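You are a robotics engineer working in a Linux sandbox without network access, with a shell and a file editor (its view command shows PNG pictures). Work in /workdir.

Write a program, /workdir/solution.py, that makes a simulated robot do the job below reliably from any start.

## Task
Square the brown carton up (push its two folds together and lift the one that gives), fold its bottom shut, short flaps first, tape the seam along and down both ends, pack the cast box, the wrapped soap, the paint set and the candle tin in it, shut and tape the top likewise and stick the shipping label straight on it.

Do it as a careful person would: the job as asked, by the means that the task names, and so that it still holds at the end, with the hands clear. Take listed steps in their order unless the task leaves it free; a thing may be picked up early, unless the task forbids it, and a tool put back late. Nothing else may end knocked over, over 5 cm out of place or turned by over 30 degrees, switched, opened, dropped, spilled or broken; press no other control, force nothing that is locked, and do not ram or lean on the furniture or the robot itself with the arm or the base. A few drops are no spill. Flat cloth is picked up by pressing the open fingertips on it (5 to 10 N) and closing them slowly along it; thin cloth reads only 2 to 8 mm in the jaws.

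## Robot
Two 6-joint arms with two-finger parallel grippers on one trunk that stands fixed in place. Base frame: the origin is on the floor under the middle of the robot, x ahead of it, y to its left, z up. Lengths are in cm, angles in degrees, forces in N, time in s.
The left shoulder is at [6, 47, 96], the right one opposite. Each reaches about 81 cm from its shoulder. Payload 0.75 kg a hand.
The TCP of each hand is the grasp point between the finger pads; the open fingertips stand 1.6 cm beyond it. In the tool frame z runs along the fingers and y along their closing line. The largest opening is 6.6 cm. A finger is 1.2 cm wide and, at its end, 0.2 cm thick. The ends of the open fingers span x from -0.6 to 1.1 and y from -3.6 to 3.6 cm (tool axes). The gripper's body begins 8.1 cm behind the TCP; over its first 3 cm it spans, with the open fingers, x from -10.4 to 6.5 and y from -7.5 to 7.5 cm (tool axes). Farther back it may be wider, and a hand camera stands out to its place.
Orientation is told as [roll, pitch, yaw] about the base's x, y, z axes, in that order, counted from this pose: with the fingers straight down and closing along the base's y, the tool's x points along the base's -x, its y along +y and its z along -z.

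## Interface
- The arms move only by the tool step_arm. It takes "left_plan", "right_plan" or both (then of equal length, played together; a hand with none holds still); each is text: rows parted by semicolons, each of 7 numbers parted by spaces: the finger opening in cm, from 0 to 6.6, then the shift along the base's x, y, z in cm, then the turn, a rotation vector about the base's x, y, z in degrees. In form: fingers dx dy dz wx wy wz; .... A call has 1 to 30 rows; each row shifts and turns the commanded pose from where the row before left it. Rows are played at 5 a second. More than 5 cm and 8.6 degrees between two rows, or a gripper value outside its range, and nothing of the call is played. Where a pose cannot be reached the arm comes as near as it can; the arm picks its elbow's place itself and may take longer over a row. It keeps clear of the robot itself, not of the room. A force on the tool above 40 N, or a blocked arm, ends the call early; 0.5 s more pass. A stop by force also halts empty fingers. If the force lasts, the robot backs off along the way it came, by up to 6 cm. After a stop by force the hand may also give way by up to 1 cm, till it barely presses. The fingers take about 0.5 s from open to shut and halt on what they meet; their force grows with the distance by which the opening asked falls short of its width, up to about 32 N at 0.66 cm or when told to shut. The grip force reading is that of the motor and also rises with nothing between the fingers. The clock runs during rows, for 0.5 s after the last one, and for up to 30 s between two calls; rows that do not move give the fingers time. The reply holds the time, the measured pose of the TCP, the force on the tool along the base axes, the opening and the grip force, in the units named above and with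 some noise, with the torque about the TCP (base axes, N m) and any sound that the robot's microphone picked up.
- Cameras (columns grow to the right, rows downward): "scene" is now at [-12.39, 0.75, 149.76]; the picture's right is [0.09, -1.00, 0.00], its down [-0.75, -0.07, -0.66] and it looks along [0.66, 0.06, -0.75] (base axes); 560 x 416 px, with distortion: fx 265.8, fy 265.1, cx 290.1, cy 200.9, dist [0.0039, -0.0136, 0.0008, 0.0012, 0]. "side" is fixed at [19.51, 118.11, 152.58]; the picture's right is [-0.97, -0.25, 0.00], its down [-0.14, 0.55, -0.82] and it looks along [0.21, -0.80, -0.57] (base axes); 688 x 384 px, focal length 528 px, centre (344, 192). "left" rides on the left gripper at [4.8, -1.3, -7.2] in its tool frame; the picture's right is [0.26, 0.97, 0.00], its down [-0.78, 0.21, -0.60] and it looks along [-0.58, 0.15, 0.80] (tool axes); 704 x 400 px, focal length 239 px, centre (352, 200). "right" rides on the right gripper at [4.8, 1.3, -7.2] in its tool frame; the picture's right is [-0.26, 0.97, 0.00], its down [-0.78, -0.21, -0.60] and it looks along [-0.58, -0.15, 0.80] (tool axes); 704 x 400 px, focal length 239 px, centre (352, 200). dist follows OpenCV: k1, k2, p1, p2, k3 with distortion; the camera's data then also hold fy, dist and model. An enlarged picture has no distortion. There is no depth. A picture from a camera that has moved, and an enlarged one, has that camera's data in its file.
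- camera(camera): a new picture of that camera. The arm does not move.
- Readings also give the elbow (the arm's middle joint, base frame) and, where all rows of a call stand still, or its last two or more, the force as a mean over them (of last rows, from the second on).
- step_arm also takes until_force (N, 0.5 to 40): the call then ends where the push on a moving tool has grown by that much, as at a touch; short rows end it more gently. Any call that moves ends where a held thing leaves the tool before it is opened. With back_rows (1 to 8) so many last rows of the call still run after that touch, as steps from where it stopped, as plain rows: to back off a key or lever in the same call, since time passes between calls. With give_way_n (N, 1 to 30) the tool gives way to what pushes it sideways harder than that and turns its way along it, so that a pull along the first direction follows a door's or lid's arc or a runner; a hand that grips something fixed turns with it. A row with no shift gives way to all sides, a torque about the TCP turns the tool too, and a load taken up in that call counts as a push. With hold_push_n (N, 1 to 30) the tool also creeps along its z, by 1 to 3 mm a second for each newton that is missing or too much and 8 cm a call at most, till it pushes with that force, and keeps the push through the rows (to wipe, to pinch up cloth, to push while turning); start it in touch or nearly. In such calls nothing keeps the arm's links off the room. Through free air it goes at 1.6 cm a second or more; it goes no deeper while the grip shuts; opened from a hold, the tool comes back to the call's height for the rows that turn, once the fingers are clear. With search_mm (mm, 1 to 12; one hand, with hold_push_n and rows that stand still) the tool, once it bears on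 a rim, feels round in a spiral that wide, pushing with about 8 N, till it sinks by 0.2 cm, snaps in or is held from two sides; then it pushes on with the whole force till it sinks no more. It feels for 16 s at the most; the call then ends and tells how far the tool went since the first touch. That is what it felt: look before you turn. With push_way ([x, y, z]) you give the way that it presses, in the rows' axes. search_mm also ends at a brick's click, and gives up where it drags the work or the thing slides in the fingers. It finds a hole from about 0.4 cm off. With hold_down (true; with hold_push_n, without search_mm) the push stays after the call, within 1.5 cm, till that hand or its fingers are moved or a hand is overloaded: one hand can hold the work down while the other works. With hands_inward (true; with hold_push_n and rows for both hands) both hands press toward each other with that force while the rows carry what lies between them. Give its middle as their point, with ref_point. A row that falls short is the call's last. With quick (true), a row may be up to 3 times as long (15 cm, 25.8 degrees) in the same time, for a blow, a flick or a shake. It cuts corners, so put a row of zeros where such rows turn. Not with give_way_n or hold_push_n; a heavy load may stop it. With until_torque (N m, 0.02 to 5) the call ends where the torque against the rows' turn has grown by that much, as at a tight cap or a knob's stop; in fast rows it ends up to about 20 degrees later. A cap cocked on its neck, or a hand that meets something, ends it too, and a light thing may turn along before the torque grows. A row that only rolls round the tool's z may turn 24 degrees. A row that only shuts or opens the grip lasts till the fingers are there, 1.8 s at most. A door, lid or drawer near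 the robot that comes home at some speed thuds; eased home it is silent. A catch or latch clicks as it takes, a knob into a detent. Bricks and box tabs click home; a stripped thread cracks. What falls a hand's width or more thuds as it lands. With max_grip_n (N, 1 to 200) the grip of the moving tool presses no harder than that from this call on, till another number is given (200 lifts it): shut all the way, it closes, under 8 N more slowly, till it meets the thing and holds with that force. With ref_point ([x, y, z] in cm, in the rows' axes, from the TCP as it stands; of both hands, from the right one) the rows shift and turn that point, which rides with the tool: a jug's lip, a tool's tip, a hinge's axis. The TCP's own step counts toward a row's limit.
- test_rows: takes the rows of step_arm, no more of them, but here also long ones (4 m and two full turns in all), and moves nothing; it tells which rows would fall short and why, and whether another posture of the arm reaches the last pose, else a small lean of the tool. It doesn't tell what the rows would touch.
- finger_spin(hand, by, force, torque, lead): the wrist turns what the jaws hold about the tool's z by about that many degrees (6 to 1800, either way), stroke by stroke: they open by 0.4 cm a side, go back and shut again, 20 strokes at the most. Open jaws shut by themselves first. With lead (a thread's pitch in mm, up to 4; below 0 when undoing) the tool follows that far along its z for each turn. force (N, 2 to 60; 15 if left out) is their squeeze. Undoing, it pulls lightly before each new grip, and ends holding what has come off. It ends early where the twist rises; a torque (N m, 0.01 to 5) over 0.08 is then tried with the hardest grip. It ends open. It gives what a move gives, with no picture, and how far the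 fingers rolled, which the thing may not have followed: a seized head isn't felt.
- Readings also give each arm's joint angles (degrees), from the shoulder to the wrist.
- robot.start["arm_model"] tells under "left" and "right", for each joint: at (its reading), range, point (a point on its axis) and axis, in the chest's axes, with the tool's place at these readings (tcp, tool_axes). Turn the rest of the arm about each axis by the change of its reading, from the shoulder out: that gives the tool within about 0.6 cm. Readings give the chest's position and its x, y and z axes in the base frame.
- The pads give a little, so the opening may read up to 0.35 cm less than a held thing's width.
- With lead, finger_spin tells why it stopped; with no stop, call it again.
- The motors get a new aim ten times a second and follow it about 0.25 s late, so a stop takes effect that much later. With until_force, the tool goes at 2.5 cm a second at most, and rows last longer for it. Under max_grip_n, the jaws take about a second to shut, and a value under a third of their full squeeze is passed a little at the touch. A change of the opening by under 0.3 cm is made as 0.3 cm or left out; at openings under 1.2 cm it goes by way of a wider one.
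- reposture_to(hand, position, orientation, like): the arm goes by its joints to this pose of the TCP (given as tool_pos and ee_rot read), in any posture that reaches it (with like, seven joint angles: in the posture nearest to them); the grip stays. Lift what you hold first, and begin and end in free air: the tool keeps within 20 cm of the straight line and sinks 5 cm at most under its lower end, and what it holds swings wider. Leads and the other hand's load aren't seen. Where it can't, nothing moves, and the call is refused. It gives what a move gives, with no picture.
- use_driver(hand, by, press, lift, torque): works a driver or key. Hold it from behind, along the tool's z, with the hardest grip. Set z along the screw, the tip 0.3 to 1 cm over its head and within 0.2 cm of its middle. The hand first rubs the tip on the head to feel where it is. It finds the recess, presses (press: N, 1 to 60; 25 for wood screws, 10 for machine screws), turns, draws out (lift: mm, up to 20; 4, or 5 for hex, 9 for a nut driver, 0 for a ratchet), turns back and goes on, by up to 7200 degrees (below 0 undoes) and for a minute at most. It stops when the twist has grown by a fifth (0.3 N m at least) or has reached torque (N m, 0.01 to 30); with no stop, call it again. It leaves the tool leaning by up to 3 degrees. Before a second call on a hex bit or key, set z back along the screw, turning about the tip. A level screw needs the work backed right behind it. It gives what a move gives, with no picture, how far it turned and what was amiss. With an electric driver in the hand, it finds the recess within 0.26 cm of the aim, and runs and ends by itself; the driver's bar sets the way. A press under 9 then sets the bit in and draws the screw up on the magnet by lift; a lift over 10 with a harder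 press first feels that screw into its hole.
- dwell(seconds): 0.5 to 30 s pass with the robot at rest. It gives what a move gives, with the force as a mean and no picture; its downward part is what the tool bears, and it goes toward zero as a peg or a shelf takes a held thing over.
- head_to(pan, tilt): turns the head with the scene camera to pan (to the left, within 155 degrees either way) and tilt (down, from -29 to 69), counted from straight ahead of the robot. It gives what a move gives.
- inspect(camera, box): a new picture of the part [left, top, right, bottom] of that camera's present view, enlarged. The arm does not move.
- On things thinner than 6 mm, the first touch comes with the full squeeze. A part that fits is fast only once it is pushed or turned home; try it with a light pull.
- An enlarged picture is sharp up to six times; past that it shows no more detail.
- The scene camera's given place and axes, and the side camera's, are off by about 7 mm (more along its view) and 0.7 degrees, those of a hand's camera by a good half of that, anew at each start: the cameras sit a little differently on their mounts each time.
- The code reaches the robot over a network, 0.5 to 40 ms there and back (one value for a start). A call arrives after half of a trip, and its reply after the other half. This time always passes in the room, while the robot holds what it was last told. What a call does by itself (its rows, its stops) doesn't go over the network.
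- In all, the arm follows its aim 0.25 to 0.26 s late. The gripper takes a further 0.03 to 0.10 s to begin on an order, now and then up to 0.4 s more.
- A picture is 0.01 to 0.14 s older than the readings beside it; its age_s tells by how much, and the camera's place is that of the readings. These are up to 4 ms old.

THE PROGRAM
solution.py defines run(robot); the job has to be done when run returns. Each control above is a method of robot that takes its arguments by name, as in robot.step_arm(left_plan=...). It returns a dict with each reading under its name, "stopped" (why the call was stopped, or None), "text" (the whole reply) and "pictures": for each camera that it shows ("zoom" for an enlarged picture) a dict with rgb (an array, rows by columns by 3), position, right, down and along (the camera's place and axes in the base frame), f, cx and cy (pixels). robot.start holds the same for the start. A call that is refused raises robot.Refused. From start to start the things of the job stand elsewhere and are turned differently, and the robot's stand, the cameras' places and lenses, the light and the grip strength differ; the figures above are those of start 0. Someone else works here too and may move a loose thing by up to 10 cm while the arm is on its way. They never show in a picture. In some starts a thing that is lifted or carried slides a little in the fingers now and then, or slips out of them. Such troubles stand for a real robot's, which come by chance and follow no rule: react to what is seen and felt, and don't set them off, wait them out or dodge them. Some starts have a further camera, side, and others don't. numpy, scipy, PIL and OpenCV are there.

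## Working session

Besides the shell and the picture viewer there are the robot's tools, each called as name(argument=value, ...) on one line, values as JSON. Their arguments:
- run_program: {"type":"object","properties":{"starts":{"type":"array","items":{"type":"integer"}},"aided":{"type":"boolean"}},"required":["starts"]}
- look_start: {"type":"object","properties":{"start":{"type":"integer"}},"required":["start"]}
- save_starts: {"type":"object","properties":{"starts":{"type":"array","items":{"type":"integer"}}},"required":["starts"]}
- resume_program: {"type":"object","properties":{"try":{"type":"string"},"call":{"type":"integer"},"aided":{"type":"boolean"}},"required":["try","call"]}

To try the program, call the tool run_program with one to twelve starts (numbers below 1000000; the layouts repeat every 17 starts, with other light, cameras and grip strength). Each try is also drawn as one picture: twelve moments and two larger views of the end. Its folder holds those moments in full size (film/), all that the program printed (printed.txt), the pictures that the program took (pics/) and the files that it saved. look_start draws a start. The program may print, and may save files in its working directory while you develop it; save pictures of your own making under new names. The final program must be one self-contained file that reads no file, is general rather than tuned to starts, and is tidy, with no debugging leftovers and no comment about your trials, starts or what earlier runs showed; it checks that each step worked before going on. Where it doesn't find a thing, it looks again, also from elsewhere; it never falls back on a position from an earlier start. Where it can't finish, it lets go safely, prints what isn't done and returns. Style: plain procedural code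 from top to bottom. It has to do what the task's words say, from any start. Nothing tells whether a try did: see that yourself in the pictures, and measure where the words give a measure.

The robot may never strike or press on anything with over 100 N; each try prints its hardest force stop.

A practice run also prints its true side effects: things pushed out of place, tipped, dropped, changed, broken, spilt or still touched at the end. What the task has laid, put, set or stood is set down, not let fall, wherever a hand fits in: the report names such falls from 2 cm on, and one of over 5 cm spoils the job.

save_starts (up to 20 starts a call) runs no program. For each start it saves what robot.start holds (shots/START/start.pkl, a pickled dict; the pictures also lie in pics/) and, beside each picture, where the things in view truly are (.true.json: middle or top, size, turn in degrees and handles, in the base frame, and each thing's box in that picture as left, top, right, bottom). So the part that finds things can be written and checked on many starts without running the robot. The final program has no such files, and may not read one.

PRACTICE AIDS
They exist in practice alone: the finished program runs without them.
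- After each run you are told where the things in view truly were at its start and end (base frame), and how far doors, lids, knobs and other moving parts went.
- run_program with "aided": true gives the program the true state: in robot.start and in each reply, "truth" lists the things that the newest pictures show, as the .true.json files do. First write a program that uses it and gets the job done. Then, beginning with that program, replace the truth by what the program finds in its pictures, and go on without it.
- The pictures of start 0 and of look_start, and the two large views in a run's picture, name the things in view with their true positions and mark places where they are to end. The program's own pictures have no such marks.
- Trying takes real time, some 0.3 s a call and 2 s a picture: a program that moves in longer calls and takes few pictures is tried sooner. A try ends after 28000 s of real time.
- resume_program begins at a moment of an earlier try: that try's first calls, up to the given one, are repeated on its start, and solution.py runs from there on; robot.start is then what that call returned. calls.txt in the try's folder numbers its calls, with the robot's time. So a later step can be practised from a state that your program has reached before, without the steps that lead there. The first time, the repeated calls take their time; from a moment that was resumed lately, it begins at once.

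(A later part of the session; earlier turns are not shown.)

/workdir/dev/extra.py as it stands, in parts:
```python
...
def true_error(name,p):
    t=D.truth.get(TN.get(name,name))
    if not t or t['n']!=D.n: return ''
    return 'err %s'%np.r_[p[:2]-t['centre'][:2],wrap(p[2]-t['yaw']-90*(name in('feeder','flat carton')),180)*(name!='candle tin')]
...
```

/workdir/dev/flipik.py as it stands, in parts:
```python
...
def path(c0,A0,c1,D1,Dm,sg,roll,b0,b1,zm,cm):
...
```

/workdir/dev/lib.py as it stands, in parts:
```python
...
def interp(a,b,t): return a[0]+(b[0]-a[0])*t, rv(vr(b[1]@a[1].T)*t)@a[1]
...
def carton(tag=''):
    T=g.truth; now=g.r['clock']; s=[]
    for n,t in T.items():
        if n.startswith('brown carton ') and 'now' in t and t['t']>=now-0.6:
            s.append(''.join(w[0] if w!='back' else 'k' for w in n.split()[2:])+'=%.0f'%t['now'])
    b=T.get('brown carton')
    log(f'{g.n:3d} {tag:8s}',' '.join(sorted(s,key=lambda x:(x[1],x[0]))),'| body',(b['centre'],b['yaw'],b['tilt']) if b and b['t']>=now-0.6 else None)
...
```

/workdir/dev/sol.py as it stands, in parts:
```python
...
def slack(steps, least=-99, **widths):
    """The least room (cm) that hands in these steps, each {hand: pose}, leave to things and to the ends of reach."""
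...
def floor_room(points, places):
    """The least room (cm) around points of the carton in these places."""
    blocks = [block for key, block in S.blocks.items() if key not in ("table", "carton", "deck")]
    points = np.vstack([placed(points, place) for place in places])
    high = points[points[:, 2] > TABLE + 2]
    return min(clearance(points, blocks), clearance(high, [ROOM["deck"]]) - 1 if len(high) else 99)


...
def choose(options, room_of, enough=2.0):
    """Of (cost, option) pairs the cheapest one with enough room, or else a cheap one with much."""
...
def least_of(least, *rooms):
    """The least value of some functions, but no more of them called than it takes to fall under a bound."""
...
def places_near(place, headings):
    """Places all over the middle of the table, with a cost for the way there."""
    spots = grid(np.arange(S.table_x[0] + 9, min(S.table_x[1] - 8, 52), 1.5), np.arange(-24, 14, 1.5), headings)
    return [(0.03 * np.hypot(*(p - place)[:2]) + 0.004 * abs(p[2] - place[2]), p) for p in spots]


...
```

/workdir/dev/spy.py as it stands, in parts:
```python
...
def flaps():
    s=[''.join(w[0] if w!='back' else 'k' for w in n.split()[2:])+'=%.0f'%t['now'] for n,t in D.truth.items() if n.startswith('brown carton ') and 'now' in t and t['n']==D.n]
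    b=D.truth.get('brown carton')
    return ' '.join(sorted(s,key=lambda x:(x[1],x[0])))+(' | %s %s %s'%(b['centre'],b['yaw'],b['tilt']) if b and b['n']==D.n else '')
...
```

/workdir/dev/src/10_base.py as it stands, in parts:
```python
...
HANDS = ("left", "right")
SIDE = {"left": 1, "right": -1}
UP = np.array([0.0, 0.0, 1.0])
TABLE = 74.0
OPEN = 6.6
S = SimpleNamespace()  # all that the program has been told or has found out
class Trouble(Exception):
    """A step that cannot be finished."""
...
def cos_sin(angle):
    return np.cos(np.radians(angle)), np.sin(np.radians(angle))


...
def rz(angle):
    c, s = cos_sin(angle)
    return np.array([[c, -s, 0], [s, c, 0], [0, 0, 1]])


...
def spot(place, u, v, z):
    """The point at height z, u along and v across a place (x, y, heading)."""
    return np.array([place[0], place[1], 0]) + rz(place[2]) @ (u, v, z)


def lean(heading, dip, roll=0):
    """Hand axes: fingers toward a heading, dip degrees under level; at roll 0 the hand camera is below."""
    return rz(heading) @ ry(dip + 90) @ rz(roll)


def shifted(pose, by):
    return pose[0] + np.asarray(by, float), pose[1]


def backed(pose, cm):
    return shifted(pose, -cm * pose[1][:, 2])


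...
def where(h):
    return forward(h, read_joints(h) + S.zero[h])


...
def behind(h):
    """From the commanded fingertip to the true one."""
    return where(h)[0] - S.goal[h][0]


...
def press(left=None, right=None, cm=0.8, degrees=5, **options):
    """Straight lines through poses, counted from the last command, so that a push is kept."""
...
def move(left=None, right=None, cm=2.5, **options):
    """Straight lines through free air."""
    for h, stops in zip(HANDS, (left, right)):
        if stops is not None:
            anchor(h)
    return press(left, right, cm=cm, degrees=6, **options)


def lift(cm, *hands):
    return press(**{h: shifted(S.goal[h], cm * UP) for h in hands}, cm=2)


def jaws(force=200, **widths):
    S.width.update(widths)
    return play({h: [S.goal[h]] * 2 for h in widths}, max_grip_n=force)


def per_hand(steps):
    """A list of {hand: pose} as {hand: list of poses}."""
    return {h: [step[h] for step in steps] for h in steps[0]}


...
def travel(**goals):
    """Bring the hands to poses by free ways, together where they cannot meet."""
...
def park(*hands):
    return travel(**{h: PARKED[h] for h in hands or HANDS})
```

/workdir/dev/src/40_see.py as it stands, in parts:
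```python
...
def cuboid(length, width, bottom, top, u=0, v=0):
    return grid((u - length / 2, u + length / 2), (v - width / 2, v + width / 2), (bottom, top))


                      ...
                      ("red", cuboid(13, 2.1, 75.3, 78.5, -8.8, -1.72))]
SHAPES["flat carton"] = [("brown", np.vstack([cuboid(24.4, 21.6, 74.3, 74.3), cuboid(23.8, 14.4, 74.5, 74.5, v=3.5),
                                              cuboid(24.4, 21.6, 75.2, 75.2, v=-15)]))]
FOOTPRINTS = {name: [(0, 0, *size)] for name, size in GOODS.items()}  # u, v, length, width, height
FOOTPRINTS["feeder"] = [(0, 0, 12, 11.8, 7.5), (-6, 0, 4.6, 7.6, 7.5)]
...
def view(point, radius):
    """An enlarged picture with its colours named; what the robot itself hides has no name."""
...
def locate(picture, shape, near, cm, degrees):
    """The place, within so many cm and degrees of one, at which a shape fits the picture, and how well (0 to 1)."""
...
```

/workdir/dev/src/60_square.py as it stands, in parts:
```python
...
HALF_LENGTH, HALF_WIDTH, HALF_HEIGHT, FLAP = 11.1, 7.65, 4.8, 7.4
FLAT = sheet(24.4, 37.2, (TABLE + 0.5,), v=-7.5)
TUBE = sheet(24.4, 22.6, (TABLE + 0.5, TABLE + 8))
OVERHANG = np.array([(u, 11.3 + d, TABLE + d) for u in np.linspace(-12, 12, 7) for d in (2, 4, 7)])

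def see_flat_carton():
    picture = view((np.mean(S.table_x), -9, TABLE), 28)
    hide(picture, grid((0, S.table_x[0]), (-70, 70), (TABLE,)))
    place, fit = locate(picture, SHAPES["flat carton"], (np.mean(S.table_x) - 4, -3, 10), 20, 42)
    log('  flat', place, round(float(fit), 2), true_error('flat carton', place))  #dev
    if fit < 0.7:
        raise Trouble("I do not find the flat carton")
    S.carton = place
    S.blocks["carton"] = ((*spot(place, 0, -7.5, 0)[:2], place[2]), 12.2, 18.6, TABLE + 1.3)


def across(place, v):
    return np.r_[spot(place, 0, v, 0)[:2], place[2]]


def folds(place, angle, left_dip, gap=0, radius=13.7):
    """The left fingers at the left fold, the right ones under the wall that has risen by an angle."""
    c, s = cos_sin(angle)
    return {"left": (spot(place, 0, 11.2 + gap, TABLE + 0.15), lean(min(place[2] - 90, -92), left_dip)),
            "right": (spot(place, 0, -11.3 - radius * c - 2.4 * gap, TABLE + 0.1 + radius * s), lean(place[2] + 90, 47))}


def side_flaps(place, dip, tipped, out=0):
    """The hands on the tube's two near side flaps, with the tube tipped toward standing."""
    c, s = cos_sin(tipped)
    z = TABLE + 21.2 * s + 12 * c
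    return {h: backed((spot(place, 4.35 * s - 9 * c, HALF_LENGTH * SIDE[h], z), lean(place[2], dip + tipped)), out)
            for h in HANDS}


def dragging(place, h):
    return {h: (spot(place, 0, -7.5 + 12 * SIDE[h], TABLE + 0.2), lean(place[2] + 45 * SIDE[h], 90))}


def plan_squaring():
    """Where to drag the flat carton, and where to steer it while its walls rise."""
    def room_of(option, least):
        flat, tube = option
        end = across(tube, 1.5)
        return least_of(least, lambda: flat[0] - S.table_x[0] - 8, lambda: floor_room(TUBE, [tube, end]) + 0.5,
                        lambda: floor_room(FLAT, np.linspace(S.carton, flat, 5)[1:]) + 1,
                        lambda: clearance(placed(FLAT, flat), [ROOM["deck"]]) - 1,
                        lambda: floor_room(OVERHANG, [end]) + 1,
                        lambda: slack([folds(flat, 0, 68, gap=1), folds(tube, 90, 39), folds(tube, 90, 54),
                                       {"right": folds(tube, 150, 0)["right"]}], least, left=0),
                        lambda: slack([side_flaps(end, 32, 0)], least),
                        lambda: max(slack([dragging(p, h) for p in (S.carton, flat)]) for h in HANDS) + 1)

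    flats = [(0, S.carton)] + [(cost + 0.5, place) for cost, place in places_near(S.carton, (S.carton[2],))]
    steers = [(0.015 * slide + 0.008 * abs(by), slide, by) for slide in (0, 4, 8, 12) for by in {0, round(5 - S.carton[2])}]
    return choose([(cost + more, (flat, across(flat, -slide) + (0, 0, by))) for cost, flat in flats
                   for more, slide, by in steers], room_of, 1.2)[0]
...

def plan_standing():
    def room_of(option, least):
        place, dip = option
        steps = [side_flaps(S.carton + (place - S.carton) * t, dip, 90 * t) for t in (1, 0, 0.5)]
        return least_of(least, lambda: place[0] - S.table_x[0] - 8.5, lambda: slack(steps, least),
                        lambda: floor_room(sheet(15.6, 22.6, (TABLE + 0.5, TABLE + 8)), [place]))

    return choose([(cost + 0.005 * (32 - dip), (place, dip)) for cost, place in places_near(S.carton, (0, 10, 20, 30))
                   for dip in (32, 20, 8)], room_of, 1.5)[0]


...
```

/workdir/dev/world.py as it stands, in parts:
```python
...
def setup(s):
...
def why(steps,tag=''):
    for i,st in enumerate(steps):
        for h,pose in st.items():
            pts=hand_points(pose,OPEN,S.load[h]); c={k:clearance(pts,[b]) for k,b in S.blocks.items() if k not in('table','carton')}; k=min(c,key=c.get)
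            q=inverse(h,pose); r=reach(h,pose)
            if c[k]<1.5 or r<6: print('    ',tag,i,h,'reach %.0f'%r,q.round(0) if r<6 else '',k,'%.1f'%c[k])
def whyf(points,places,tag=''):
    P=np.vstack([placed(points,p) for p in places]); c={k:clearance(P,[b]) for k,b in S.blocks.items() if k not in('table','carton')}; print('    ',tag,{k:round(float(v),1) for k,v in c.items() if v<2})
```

View /workdir/v/a.png

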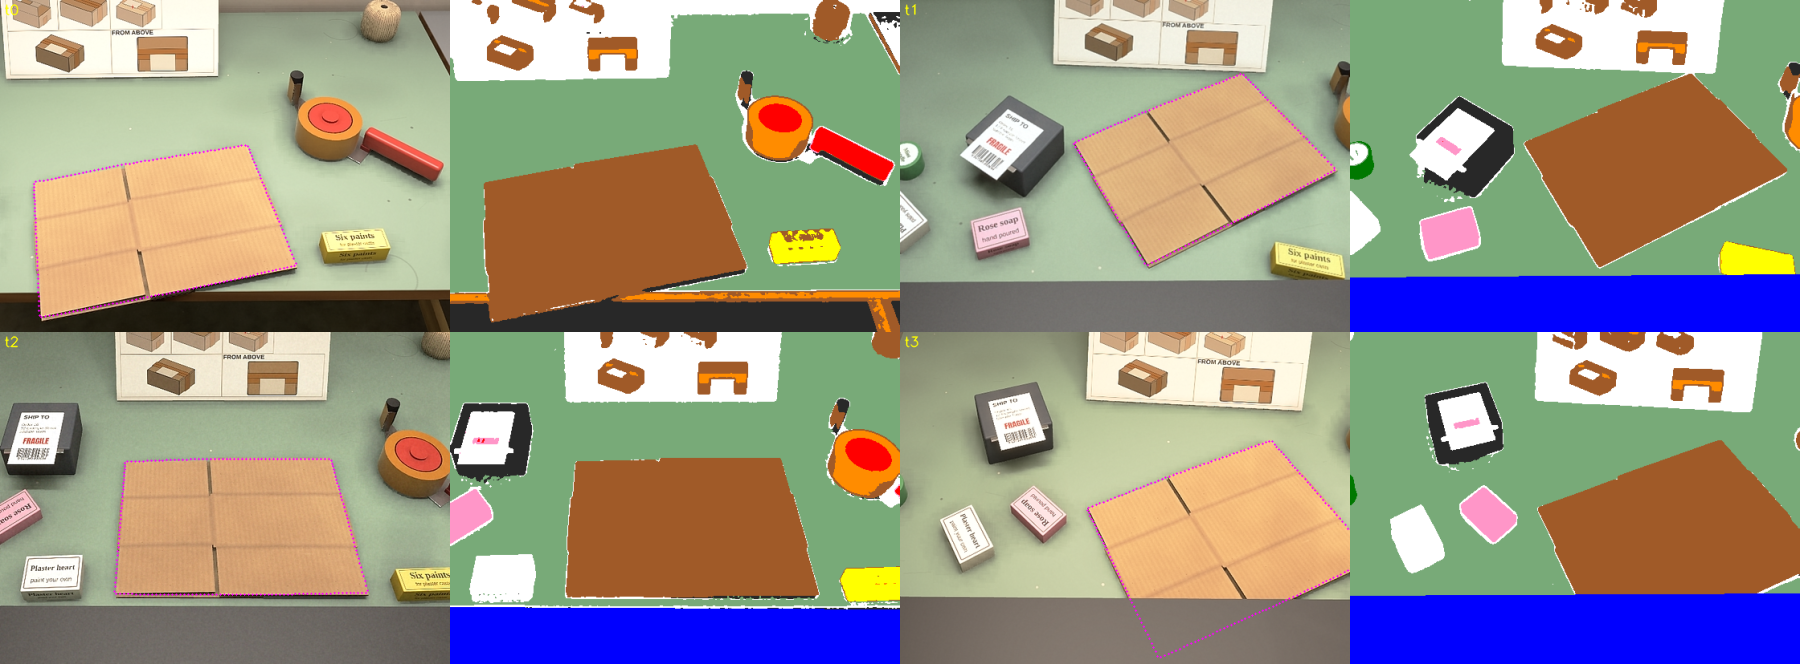

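```bash
cd /workdir && python3 - <<'E'
p='dev/src/60_square.py'; s=open(p).read()
i=s.index('def see_flat_carton'); j=s.index('def plan_standing')
s=s[:i]+'''def across(place, v):
    return np.r_[spot(place, 0, v, 0)[:2], place[2]]


def tube_shape(angle):
    """The lying carton, its side walls risen by an angle."""
    c, s = cos_sin(angle)
    return [("brown", np.vstack([cuboid(24.4, 22.3, TABLE, TABLE), cuboid(24.4, 22.3, *[TABLE + 0.3 + 15.1 * s] * 2, v=-15 * c)]))]


def see_tube(near, cm, degrees, angles=(2, 15, 30, 45, 60, 72, 81, 90)):
    """Find the lying carton; tells the angle at which its side walls stand."""
    picture = view(spot(near, 0, -5, TABLE + 5), 19 + cm)
    fits = [(*locate(picture, tube_shape(angle), near, cm, degrees), angle) for angle in angles]
    place, fit, angle = max(fits, key=lambda found: found[1])
    log('  tube', angle, place, true_error('flat carton', place), np.array([f[1] for f in fits]), flaps())  #dev
    if fit < 0.62:
        raise Trouble("I do not find the carton")
    c, s = cos_sin(angle)
    S.carton, S.blocks["carton"] = place, (across(place, -7.5 * c), 12.3, 11.3 + 7.5 * c, TABLE + 0.5 + 15.1 * s)
    return angle


def folds(place, angle, left_dip=68, gap=0, radius=None):
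    """The left fingers at the left fold, the right ones under the wall that has risen by an angle."""
    c, s = cos_sin(angle)
    radius = radius or np.interp(angle, (0, 20, 100, 120), (14.4, 13.9, 13.8, 13.4))
    return {"left": (spot(place, 0, 11.4 + gap, TABLE + 0.6 * cos_sin(left_dip)[0]), lean(min(place[2] - 90, -92), left_dip)),
            "right": (spot(place, 0, -11.3 - radius * c - 1.8 * gap, TABLE + 0.25 + radius * s),
                      lean(place[2] + 90, np.interp(angle, (30, 75), (60, 47))))}


def side_flaps(place, dip, tipped, out=0):
    """The hands on the tube's two near side flaps, with the tube tipped toward standing."""
    c, s = cos_sin(tipped)
    z = TABLE + 21.2 * s + 12 * c
    return {h: backed((spot(place, 4.35 * s - 9 * c, HALF_LENGTH * SIDE[h], z), lean(place[2], dip + tipped)), out)
            for h in HANDS}


def dragging(place, h):
    return {h: (spot(place, 0, -7.5 + 7 * SIDE[h], TABLE + 0.3), lean(place[2] + 45 * SIDE[h], 90))}


def plan_squaring(may_drag):
    """Where to drag the flat carton, and where to steer it while its walls rise."""
    def room_of(option, least):
        flat, tube = option
        return least_of(least, lambda: flat[0] - S.table_x[0] - 7, lambda: floor_room(TUBE, [tube]) + 0.5,
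                        lambda: floor_room(FLAT, np.linspace(S.carton, flat, 5)[1:]) + 1 if flat is not S.carton else 9,
                        lambda: floor_room(OVERHANG, [tube]) + 1,
                        lambda: slack([folds(flat, 0, gap=1), folds(tube, 90, 39), folds(tube, 90, 54),
                                       {"right": folds(tube, 140)["right"]}], least, left=0),
                        lambda: slack([side_flaps(tube, 32, 0)], least),
                        lambda: max(slack([dragging(p, h) for p in (S.carton, flat)]) for h in HANDS) + 1)

    flats = [(0, S.carton)] + [(cost + 0.6, place) for cost, place in places_near(S.carton, (S.carton[2],))
                               if may_drag and np.hypot(*(place - S.carton)[:2]) > 2]
    steers = [(0.015 * abs(slide) + 0.008 * abs(by), slide, by) for slide in (0, 3, 6, 9, 12) for by in {0, round(5 - S.carton[2])}]
    return choose([(cost + more, (flat, across(flat, -slide) + (0, 0, by))) for cost, flat in flats
                   for more, slide, by in steers], room_of, 1.2)[0]


def ease(*hands):
    """Take most of the push off hands that rest on the table."""
    return press(**{h: shifted(S.goal[h], 0.8 * max(behind(h)[2], 0) * UP) for h in hands})


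def drag_flat_carton(place):
    h = max(HANDS, key=lambda h: slack([dragging(p, h) for p in (S.carton, place)]))
    start, end = dragging(S.carton, h)[h], dragging(place, h)[h]
    way = (end[0] - start[0]) / np.linalg.norm(end[0] - start[0])
    S.width[h] = OPEN
    if travel(**{h: shifted(start, 5 * UP)}) and move(**{h: shifted(start, 1.5 * UP)}) and press(**{h: start}, cm=0.5):
        st('on', h)  #dev
        press(**{h: shifted(end, way)}, cm=1.2)
    st('dragged', h)  #dev
    lift(6, h)
    park(h)


def raise_walls(flat, tube, risen):
    """Push the folds together, lift the right one and fold the walls well past upright, as they spring back."""
    risen = risen if risen > 5 else 0
    start = folds(flat, risen, gap=1)
    S.width.update(left=0, right=OPEN)
    if not (travel(**{h: shifted(start[h], 6 * UP) for h in HANDS}) and move(**{h: shifted(start[h], UP) for h in HANDS})
            and press(**{h: shifted(start[h], -0.2 * UP) for h in HANDS}, cm=0.4)):
        return
    st('down')  #dev
    ease(*HANDS)
    rise = {h: S.goal[h][0] - start[h][0] for h in HANDS}
    if not press(**{h: shifted(pose, rise[h]) for h, pose in folds(flat, risen).items()}, cm=0.4):
        return
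    st('in')  #dev
    steps = [folds(flat, angle) for angle in np.arange(risen + 5, 72, 5)] + [folds(place, 72) for place in np.linspace(flat, tube, 4)]
    steps += [folds(tube, 78, 39)] + [folds(tube, angle, 39) for angle in range(83, 109, 5)]
    if not press(**per_hand([dict(step, left=shifted(step["left"], rise["left"])) for step in steps]), cm=0.9, degrees=4):
        return
    st('108')  #dev
    left = S.goal["left"]
    move(left=[shifted(backed(left, cm), up * UP) for cm, up in ((3, 0.5), (9, 3), (14, 12))], cm=1.8)
    st('off', 'right')  #dev
    press(right=[folds(tube, angle)["right"] for angle in range(110, 141, 5)], cm=0.8)
    st('140', 'right')  #dev
    press(right=[folds(tube, angle, radius=15.2)["right"] for angle in range(135, 79, -5)], cm=1.4)


def square_up():
    near, cm, degrees, drags = (np.mean(S.table_x) - 4, -3, 10), 18, 40, 0
    for _ in range(7):
        angle = see_tube(near, cm, degrees)
        if angle > 75:
            return
        near, tube = plan_squaring(angle < 10 and drags < 3)
        if near is S.carton:
            raise_walls(S.carton, tube, angle)
            back_off({h: rz(tube[2]) @ (0, 4 * SIDE[h], 4) for h in HANDS})
            near, S.blocks["carton"] = tube, (tube, 12.3, 13, TABLE + 15.6)
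            park()
        else:
            drag_flat_carton(near)
            drags += 1
        cm, degrees = 13, 30
    raise Trouble("the carton does not square up")


'''+s[j:]
open(p,'w').write(s)
p='dev/src/40_see.py'; s=open(p).read()
i=s.index('SHAPES["flat carton"]'); j=s.index('FOOTPRINTS = ')
s=s[:i]+s[j:]
open(p,'w').write(s)
p='dev/src/10_base.py'; s=open(p).read()
s=s.replace('''def jaws(''','''def back_off(ways):
    return move(**{h: shifted(where(h), way) for h, way in ways.items()})


def jaws(''')
open(p,'w').write(s)
E
./build >/dev/null; cat > /tmp/p1.py <<'E'
import sys; sys.path.insert(0,'/workdir/dev')
from world import *
for s in range(17):
    setup(s); t0=time.time(); c=S.carton
    f0,t0_=plan_squaring(False); r0=ROOMS[-1]
    flat,tube=plan_squaring(True); r=ROOMS[-1]
    S.carton=tube; place,dip=plan_standing()
    print(s,c,'nodrag %.1f'%r0,'|',flat-c,tube,'%.1f'%r,'| stand',place,dip,'%.1f'%ROOMS[-1],'t %.1f'%(time.time()-t0))
    if r<0.6:
        why([folds(flat,0,gap=1),folds(tube,90,39),folds(tube,90,54),{'right':folds(tube,140)['right']},side_flaps(tube,32,0)]); whyf(TUBE,[tube],'tube'); whyf(OVERHANG,[tube],'over')
E
python3 /tmp/p1.py
```

```text
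0 [42.9 10.  12. ] nodrag 1.2 | [0. 0. 0.] [44.8  1.2 12. ] 1.2 | stand [41.  0.  0.] 8 0.5 t 1.2
1 [ 32.7 -12.4  29. ] nodrag -0.4 | [4.8 6.4 0. ] [39.  -8.6 29. ] 0.7 | stand [31.5 -9.  20. ] 32 1.2 t 4.3
2 [ 36.4   4.  -12. ] nodrag -0.1 | [0. 0. 0.] [ 35.2  -1.9 -12. ] -0.1 | stand [33.  -1.5  0. ] 32 1.5 t 3.3
      0 left reach 27  ('feeder', 1) -0.3
      1 left reach 26  ('feeder', 0) 0.6
      2 left reach 28  ('feeder', 0) 0.8
     tube {}
     over {('feeder', 0): 1.6}
3 [ 39.5 -15.3  26. ] nodrag -2.6 | [-6.5  4.8  0. ] [ 38.3 -21.3   5. ] 0.2 | stand [30. -9. 10.] 32 0.5 t 6.9
      0 right reach 30  ('tape gun', 0) 0.2
      1 left reach 13  ('feeder', 0) 0.2
      2 left reach 12  ('feeder', 0) 1.3
      4 left reach 2 [ 86.  68.  30. -58.  87.  97.] deck 2.6
     tube {('paint set', 0): 0.8}
     over {}
4 [40.8  8.   0. ] nodrag -1.6 | [-9.3 -2.   0. ] [31.5  0.   0. ] 0.9 | stand [31.5  0.   0. ] 32 1.5 t 1.7
5 [35.5 -2.5  0. ] nodrag 1.1 | [0. 0. 0.] [35.5 -5.5  0. ] 1.1 | stand [33. -6. 10.] 32 1.5 t 0.1
6 [35.5 -2.5  0. ] nodrag 0.7 | [0. 0. 0.] [ 35.5 -14.5   0. ] 0.7 | stand [ 31.5 -12.   20. ] 32 1.5 t 0.2
7 [31.8 -5.5 -4. ] nodrag -0.3 | [1.2 5.5 0. ] [32.4 -9.  -4. ] 1.2 | stand [31.5 -7.5 10. ] 32 1.5 t 0.5
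8 [36.1 -4.5 -7. ] nodrag 1.2 | [0. 0. 0.] [35.7 -7.5 -7. ] 1.2 | stand [33. -6. 10.] 32 1.5 t 0.1
9 [32.2 -0.5 12. ] nodrag 1.2 | [0. 0. 0.] [32.8 -3.4  5. ] 1.2 | stand [31.5 -3.   0. ] 32 1.5 t 0.2
10 [ 29.  -16.5  22. ] nodrag -1.0 | [7.  4.5 0. ] [ 39.4 -20.3   5. ] 1.0 | stand [ 28.5 -10.5  10. ] 32 -0.1 t 4.9
11 [36.7  6.3  4. ] nodrag 1.0 | [0. 0. 0.] [36.7  6.3  4. ] 1.0 | stand [33.   1.5  0. ] 32 1.5 t 0.3
12 [35.4 -4.7 20. ] nodrag 1.0 | [0. 0. 0.] [ 38.5 -13.2  20. ] 1.0 | stand [ 31.5 -12.   20. ] 32 1.3 t 0.8
13 [35.5 -2.5  0. ] nodrag 1.1 | [0. 0. 0.] [35.5 -8.5  0. ] 1.1 | stand [33. -6. 10.] 32 1.5 t 0.1
14 [31.1  1.4  1. ] nodrag 0.5 | [0. 0. 0.] [ 31.3 -10.6   1. ] 0.5 | stand [ 31.5 -10.5  20. ] 32 1.5 t 0.4
      0 left reach 13  ('wrapped soap', 0) -0.1
      1 left reach 24  ('wrapped soap', 0) 1.0
     tube {'deck': 1.4}
     over {'deck': 1.5}
15 [ 35.5 -12.5   0. ] nodrag 1.0 | [0. 0. 0.] [ 35.5 -21.5   0. ] 1.0 | stand [30. -9. 10.] 32 1.3 t 1.3
16 [35.8  2.5 26. ] nodrag 0.9 | [0. 0. 0.] [39.7 -5.6 26. ] 0.9 | stand [33. -6. 10.] 32 1.5 t 0.5
```

```bash
cd /workdir && ./build
```

```text
(no output)
```

run_program(starts=[136,139,141,146], aided=true)

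```text
start 136: the program ran to its end; ended at 285 s after 121 calls; force stops 0; side effects: order carton back is still touched; picture: runs/066_start136/film.png
truly, at the start (base frame, cm): brown carton middle [42.9, 10.0, 74.2], turned -78.0 degrees; cast box middle [39.6, 32.8, 75.5], turned -108.0 degrees; brown carton inside top [38.8, 9.1, 81.8], turned -78.0 degrees; wrapped soap middle [47.6, 32.6, 75.3], turned -90.0 degrees; paint set middle [39.3, -26.5, 75.6], turned -86.0 degrees; candle tin middle [38.5, 43.7, 75.8], turned -109.0 degrees; shipping label middle [62.8, 43.6, 81.5], turned -102.0 degrees; brown carton back bottom flap middle [37.5, -6.5, 75.1], turned to 0.0 degrees (shut 90.0, open 0.0); brown carton front bottom flap middle [34.4, 8.2, 74.2], turned to 0.0 degrees (shut 90.0, open 0.0); brown carton left wall middle [42.2, 13.4, 74.8], turned to 2.0 degrees (shut 90.0, open 0.0); brown carton left bottom flap middle [34.1, 11.7, 74.8], turned to 0.0 degrees (shut 90.0, open 0.0); brown carton back wall middle [45.9, -4.7, 75.1], turned to 178.0 degrees (shut 90.0, open 0.0); brown carton left top flap middle [50.3, 15.1, 74.8], turned to 0.0 degrees (shut 90.0, open 0.0); brown carton front top flap middle [51.3, 11.7, 74.2], turned to 0.0 degrees (shut 90.0, open 0.0); brown carton back top flap middle [54.4, -3.0, 75.1], turned to 0.0 degrees (shut 90.0, open 0.0); label feeder middle [65.3, 43.1, 77.7], turned -102.0 degrees
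truly, at the end (base frame, cm): brown carton middle [36.7, 23.5, 88.4], turned -113.0 degrees; cast box middle [38.7, 42.3, 75.5], turned -101.0 degrees; brown carton inside top [31.7, 26.6, 81.9], turned -113.0 degrees; wrapped soap middle [46.9, 36.0, 75.3], turned -80.0 degrees; paint set middle [39.3, -26.5, 75.6], turned -86.0 degrees; candle tin middle [38.7, 49.4, 75.8], turned -131.0 degrees; shipping label middle [62.8, 43.6, 81.5], turned -102.0 degrees; brown carton left top flap middle [30.7, 32.6, 94.9], turned to -1.0 degrees (shut 90.0, open 0.0); brown carton left wall middle [33.8, 32.5, 87.3], turned to 56.1 degrees (shut 90.0, open 0.0); brown carton front top flap middle [33.5, 23.4, 96.5], turned to -1.3 degrees (shut 90.0, open 0.0); brown carton left bottom flap middle [36.9, 32.5, 79.6], turned to 0.1 degrees (shut 90.0, open 0.0); brown carton back top flap middle [19.4, 21.1, 90.8], turned to 0.2 degrees (shut 90.0, open 0.0); brown carton back wall middle [22.6, 21.1, 82.8], turned to 123.9 degrees (shut 90.0, open 0.0); brown carton front bottom flap middle [39.8, 23.5, 80.4], turned to 1.0 degrees (shut 90.0, open 0.0); candle jar middle [51.0, -75.5, 77.0], turned -90.0 degrees
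truly, parts that move: brown carton back bottom flap turns from 90 (shut) to 0 (open) degrees: 0 at the start, -0.4 to 0.1 on the way, -0.4 at the end; brown carton front bottom flap turns from 90 (shut) to 0 (open) degrees: 0 at the start, 0 to 2.7 on the way, 1 at the end; brown carton left wall turns from 90 (shut) to 0 (open) degrees: 2 at the start, 2 to 103.2 on the way, 56.1 at the end; brown carton left bottom flap turns from 90 (shut) to 0 (open) degrees: 0 at the start, -0.1 to 0.1 on the way, 0.1 at the end; brown carton back wall turns from 90 (shut) to 0 (open) degrees: 178 at the start, 76.8 to 178 on the way, 123.9 at the end; brown carton left top flap turns from 90 (shut) to 0 (open) degrees: 0 at the start, -1 to 0.6 on the way, -1 at the end; brown carton front top flap turns from 90 (shut) to 0 (open) degrees: 0 at the start, -1.3 to 0.9 on the way, -1.3 at the end; brown carton back top flap turns from 90 (shut) to 0 (open) degrees: 0 at the start, 0 to 0.2 on the way, 0.2 at the end

start 139: the program ran to its end; ended at 169 s after 77 calls; force stops 5, the hardest at 40 N; side effects: none; picture: runs/066_start139/film.png
truly, at the start (base frame, cm): brown carton middle [39.5, -15.3, 74.2], turned -64.0 degrees; cast box middle [30.8, 26.5, 75.5], turned 46.0 degrees; brown carton inside top [35.7, -17.2, 81.8], turned -64.0 degrees; wrapped soap middle [28.6, 10.8, 75.3], turned -73.0 degrees; paint set middle [23.4, -33.4, 75.6], turned -103.0 degrees; candle tin middle [41.3, 27.5, 75.8], turned -148.0 degrees; shipping label middle [40.7, 11.0, 81.5], turned -126.0 degrees; brown carton back wall middle [46.0, -28.8, 75.1], turned to 178.0 degrees (shut 90.0, open 0.0); brown carton right wall middle [47.5, -32.0,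 74.4], turned to 2.0 degrees (shut 90.0, open 0.0); brown carton back bottom flap middle [38.2, -32.6, 75.1], turned to 0.0 degrees (shut 90.0, open 0.0); brown carton back top flap middle [53.7, -25.1, 75.1], turned to 0.0 degrees (shut 90.0, open 0.0); brown carton right bottom flap middle [40.1, -35.6, 74.4], turned to -0.0 degrees (shut 90.0, open 0.0); brown carton right top flap middle [54.9, -28.4, 74.4], turned to -0.0 degrees (shut 90.0, open 0.0); brown carton left wall middle [37.9, -12.2, 74.8], turned to 2.0 degrees (shut 90.0, open 0.0); brown carton front bottom flap middle [31.7, -19.1, 74.2], turned to 0.0 degrees (shut 90.0, open 0.0); brown carton front top flap middle [47.2, -11.6, 74.2], turned to 0.0 degrees (shut 90.0, open 0.0)
truly, at the end (base frame, cm): brown carton middle [37.4, -7.1, 74.2], turned -90.0 degrees; cast box middle [30.8, 26.5, 75.5], turned 46.0 degrees; brown carton inside top [33.2, -7.1, 81.8], turned -90.0 degrees; wrapped soap middle [28.6, 10.8, 75.3], turned -73.0 degrees; paint set middle [22.3, -36.6, 75.6], turned -112.0 degrees; candle tin middle [41.3, 27.5, 75.8], turned -148.0 degrees; shipping label middle [40.0, 14.0, 81.5], turned -129.0 degrees; red tape gun middle [45.0, -54.9, 76.9], turned 34.0 degrees; brown carton right bottom flap middle [29.2, -23.8, 79.3], turned to 1.0 degrees (shut 90.0, open 0.0); brown carton right wall middle [37.5, -23.8, 79.2], turned to 41.9 degrees (shut 90.0, open 0.0); brown carton back bottom flap middle [28.8, -18.3, 84.6], turned to 0.0 degrees (shut 90.0, open 0.0); brown carton back wall middle [37.5, -18.2, 84.6], turned to 138.1 degrees (shut 90.0, open 0.0)
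truly, parts that move: brown carton back wall turns from 90 (shut) to 0 (open) degrees: 178 at the start, 76.9 to 178 on the way, 138.1 at the end; brown carton right wall turns from 90 (shut) to 0 (open) degrees: 2 at the start, 2 to 103.1 on the way, 41.9 at the end; brown carton back bottom flap turns from 90 (shut) to 0 (open) degrees: 0 at the start, 0 to 0 on the way, 0 at the end; brown carton back top flap turns from 90 (shut) to 0 (open) degrees: 0 at the start, 0 to 0 on the way, 0 at the end; brown carton right bottom flap turns from 90 (shut) to 0 (open) degrees: -0 at the start, -0 to 1.8 on the way, 1 at the end; brown carton right top flap turns from 90 (shut) to 0 (open) degrees: -0 at the start, -0 to 0.2 on the way, 0.1 at the end; brown carton left wall turns from 90 (shut) to 0 (open) degrees: 2 at the start, 2 to 103.1 on the way, 41.9 at the end; brown carton front bottom flap turns from 90 (shut) to 0 (open) degrees: 0 at the start, 0 to 1.2 on the way, 1.2 at the end

start 141: the program ran to its end; ended at 178 s after 87 calls; force stops 5, the hardest at 47 N; side effects: none; picture: runs/066_start141/film.png
truly, at the start (base frame, cm): brown carton middle [35.5, -2.5, 74.2], turned -90.0 degrees; cast box middle [25.5, 17.5, 75.5], turned -88.0 degrees; brown carton inside top [31.3, -2.5, 81.8], turned -90.0 degrees; wrapped soap middle [36.0, 25.9, 75.3], turned 129.0 degrees; paint set middle [24.5, -37.0, 75.6], turned -88.0 degrees; candle tin middle [30.4, 36.7, 75.8], turned 179.0 degrees; shipping label middle [47.5, 23.0, 81.5], turned -90.0 degrees; brown carton left wall middle [35.5, 1.0, 74.8], turned to 2.0 degrees (shut 90.0, open 0.0); brown carton back wall middle [35.5, -17.5, 75.1], turned to 178.0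 degrees (shut 90.0, open 0.0); brown carton front bottom flap middle [26.9, -2.5, 74.2], turned to 0.0 degrees (shut 90.0, open 0.0); brown carton left bottom flap middle [27.3, 1.0, 74.8], turned to 0.0 degrees (shut 90.0, open 0.0); brown carton back bottom flap middle [26.9, -17.5, 75.1], turned to 0.0 degrees (shut 90.0, open 0.0); brown carton front top flap middle [44.1, -2.5, 74.2], turned to 0.0 degrees (shut 90.0, open 0.0); brown carton left top flap middle [43.7, 1.0, 74.8], turned to 0.0 degrees (shut 90.0, open 0.0); brown carton back top flap middle [44.1, -17.5, 75.1], turned to 0.0 degrees (shut 90.0, open 0.0); label feeder middle [50.1, 23.0, 77.7], turned -90.0 degrees
truly, at the end (base frame, cm): brown carton middle [37.3, 11.8, 79.0], turned -91.0 degrees; cast box middle [25.2, 20.7, 75.5], turned -88.0 degrees; brown carton inside top [33.0, 8.5, 85.9], turned -91.0 degrees; wrapped soap middle [36.7, 25.3, 75.3], turned 129.0 degrees; paint set middle [24.5, -37.0, 75.6], turned -88.0 degrees; candle tin middle [30.4, 36.7, 75.8], turned 179.0 degrees; shipping label middle [47.5, 23.1, 81.5], turned -91.0 degrees; red tape gun middle [42.9, -44.4, 76.9], turned 32.0 degrees
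truly, parts that move: brown carton left wall turns from 90 (shut) to 0 (open) degrees: 2 at the start, 2 to 103.2 on the way, 39 at the end; brown carton back wall turns from 90 (shut) to 0 (open) degrees: 178 at the start, 76.8 to 178 on the way, 141 at the end; brown carton front bottom flap turns from 90 (shut) to 0 (open) degrees: 0 at the start, 0 to 1.3 on the way, 0.9 at the end; brown carton left bottom flap turns from 90 (shut) to 0 (open) degrees: 0 at the start, 0 to 0.9 on the way, 0.9 at the end; brown carton back bottom flap turns from 90 (shut) to 0 (open) degrees: 0 at the start, 0 to 0 on the way, 0 at the end; brown carton front top flap turns from 90 (shut) to 0 (open) degrees: 0 at the start, 0 to 1.7 on the way, 1 at the end; brown carton left top flap turns from 90 (shut) to 0 (open) degrees: 0 at the start, 0 to 0 on the way, 0 at the end; brown carton back top flap turns from 90 (shut) to 0 (open) degrees: 0 at the start, 0 to 0.1 on the way, 0.1 at the end

start 146: the program ran to its end; ended at 247 s after 110 calls; force stops 0; side effects: none; picture: runs/066_start146/film.png
truly, at the start (base frame, cm): cast box middle [30.4, 16.9, 75.5], turned -149.0 degrees; brown carton inside top [25.1, -18.1, 81.8], turned -68.0 degrees; wrapped soap middle [34.8, 6.1, 75.3], turned 45.0 degrees; paint set middle [22.0, -46.4, 75.6], turned -85.0 degrees; candle tin middle [38.5, 31.1, 75.8], turned 73.0 degrees; shipping label middle [49.3, 10.4, 81.5], turned -72.0 degrees; brown carton back top flap middle [42.7, -27.1, 75.1], turned to 0.0 degrees (shut 90.0, open 0.0); brown carton back wall middle [34.7, -30.4, 75.1], turned to 178.0 degrees (shut 90.0, open 0.0); brown carton right wall middle [36.0, -33.7, 74.4], turned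 to 2.0 degrees (shut 90.0, open 0.0); label feeder middle [51.8, 11.2, 77.7], turned -72.0 degrees; brown carton front top flap middle [37.0, -13.2, 74.2], turned to 0.0 degrees (shut 90.0, open 0.0); brown carton back bottom flap middle [26.7, -33.6, 75.1], turned to 0.0 degrees (shut 90.0, open 0.0); brown carton left top flap middle [35.3, -10.1, 74.8], turned to 0.0 degrees (shut 90.0, open 0.0); brown carton right bottom flap middle [28.4, -36.7, 74.4], turned to -0.0 degrees (shut 90.0, open 0.0); brown carton left wall middle [27.7, -13.3, 74.8], turned to 2.0 degrees (shut 90.0, open 0.0); brown carton front bottom flap middle [21.0, -19.8, 74.2], turned to 0.0 degrees (shut 90.0, open 0.0)
truly, at the end (base frame, cm): brown carton middle [36.5, 3.8, 74.2], turned -95.0 degrees; cast box middle [29.1, 23.2, 75.5], turned -154.0 degrees; brown carton inside top [32.3, 4.1, 81.9], turned -95.0 degrees; wrapped soap middle [33.9, 19.6, 75.3], turned 26.0 degrees; paint set middle [22.0, -46.4, 75.6], turned -85.0 degrees; candle tin middle [38.5, 31.1, 75.8], turned 73.0 degrees; shipping label middle [52.7, 19.0, 81.5], turned -98.0 degrees; red tape gun middle [45.9, -56.7, 76.9], turned 14.0 degrees
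truly, parts that move: brown carton back top flap turns from 90 (shut) to 0 (open) degrees: 0 at the start, 0 to 0.1 on the way, 0.1 at the end; brown carton back wall turns from 90 (shut) to 0 (open) degrees: 178 at the start, 77.5 to 178 on the way, 134.3 at the end; brown carton right wall turns from 90 (shut) to 0 (open) degrees: 2 at the start, 2 to 102.5 on the way, 45.7 at the end; brown carton front top flap turns from 90 (shut) to 0 (open) degrees: 0 at the start, -1.6 to 0.7 on the way, -0.9 at the end; brown carton back bottom flap turns from 90 (shut) to 0 (open) degrees: 0 at the start, 0 to 0.1 on the way, 0.1 at the end; brown carton left top flap turns from 90 (shut) to 0 (open) degrees: 0 at the start, 0 to 2.9 on the way, 1.4 at the end; brown carton right bottom flap turns from 90 (shut) to 0 (open) degrees: -0 at the start, -0.1 to -0 on the way, -0.1 at the end; brown carton left wall turns from 90 (shut) to 0 (open) degrees: 2 at the start, 2 to 102.5 on the way, 45.7 at the end
```

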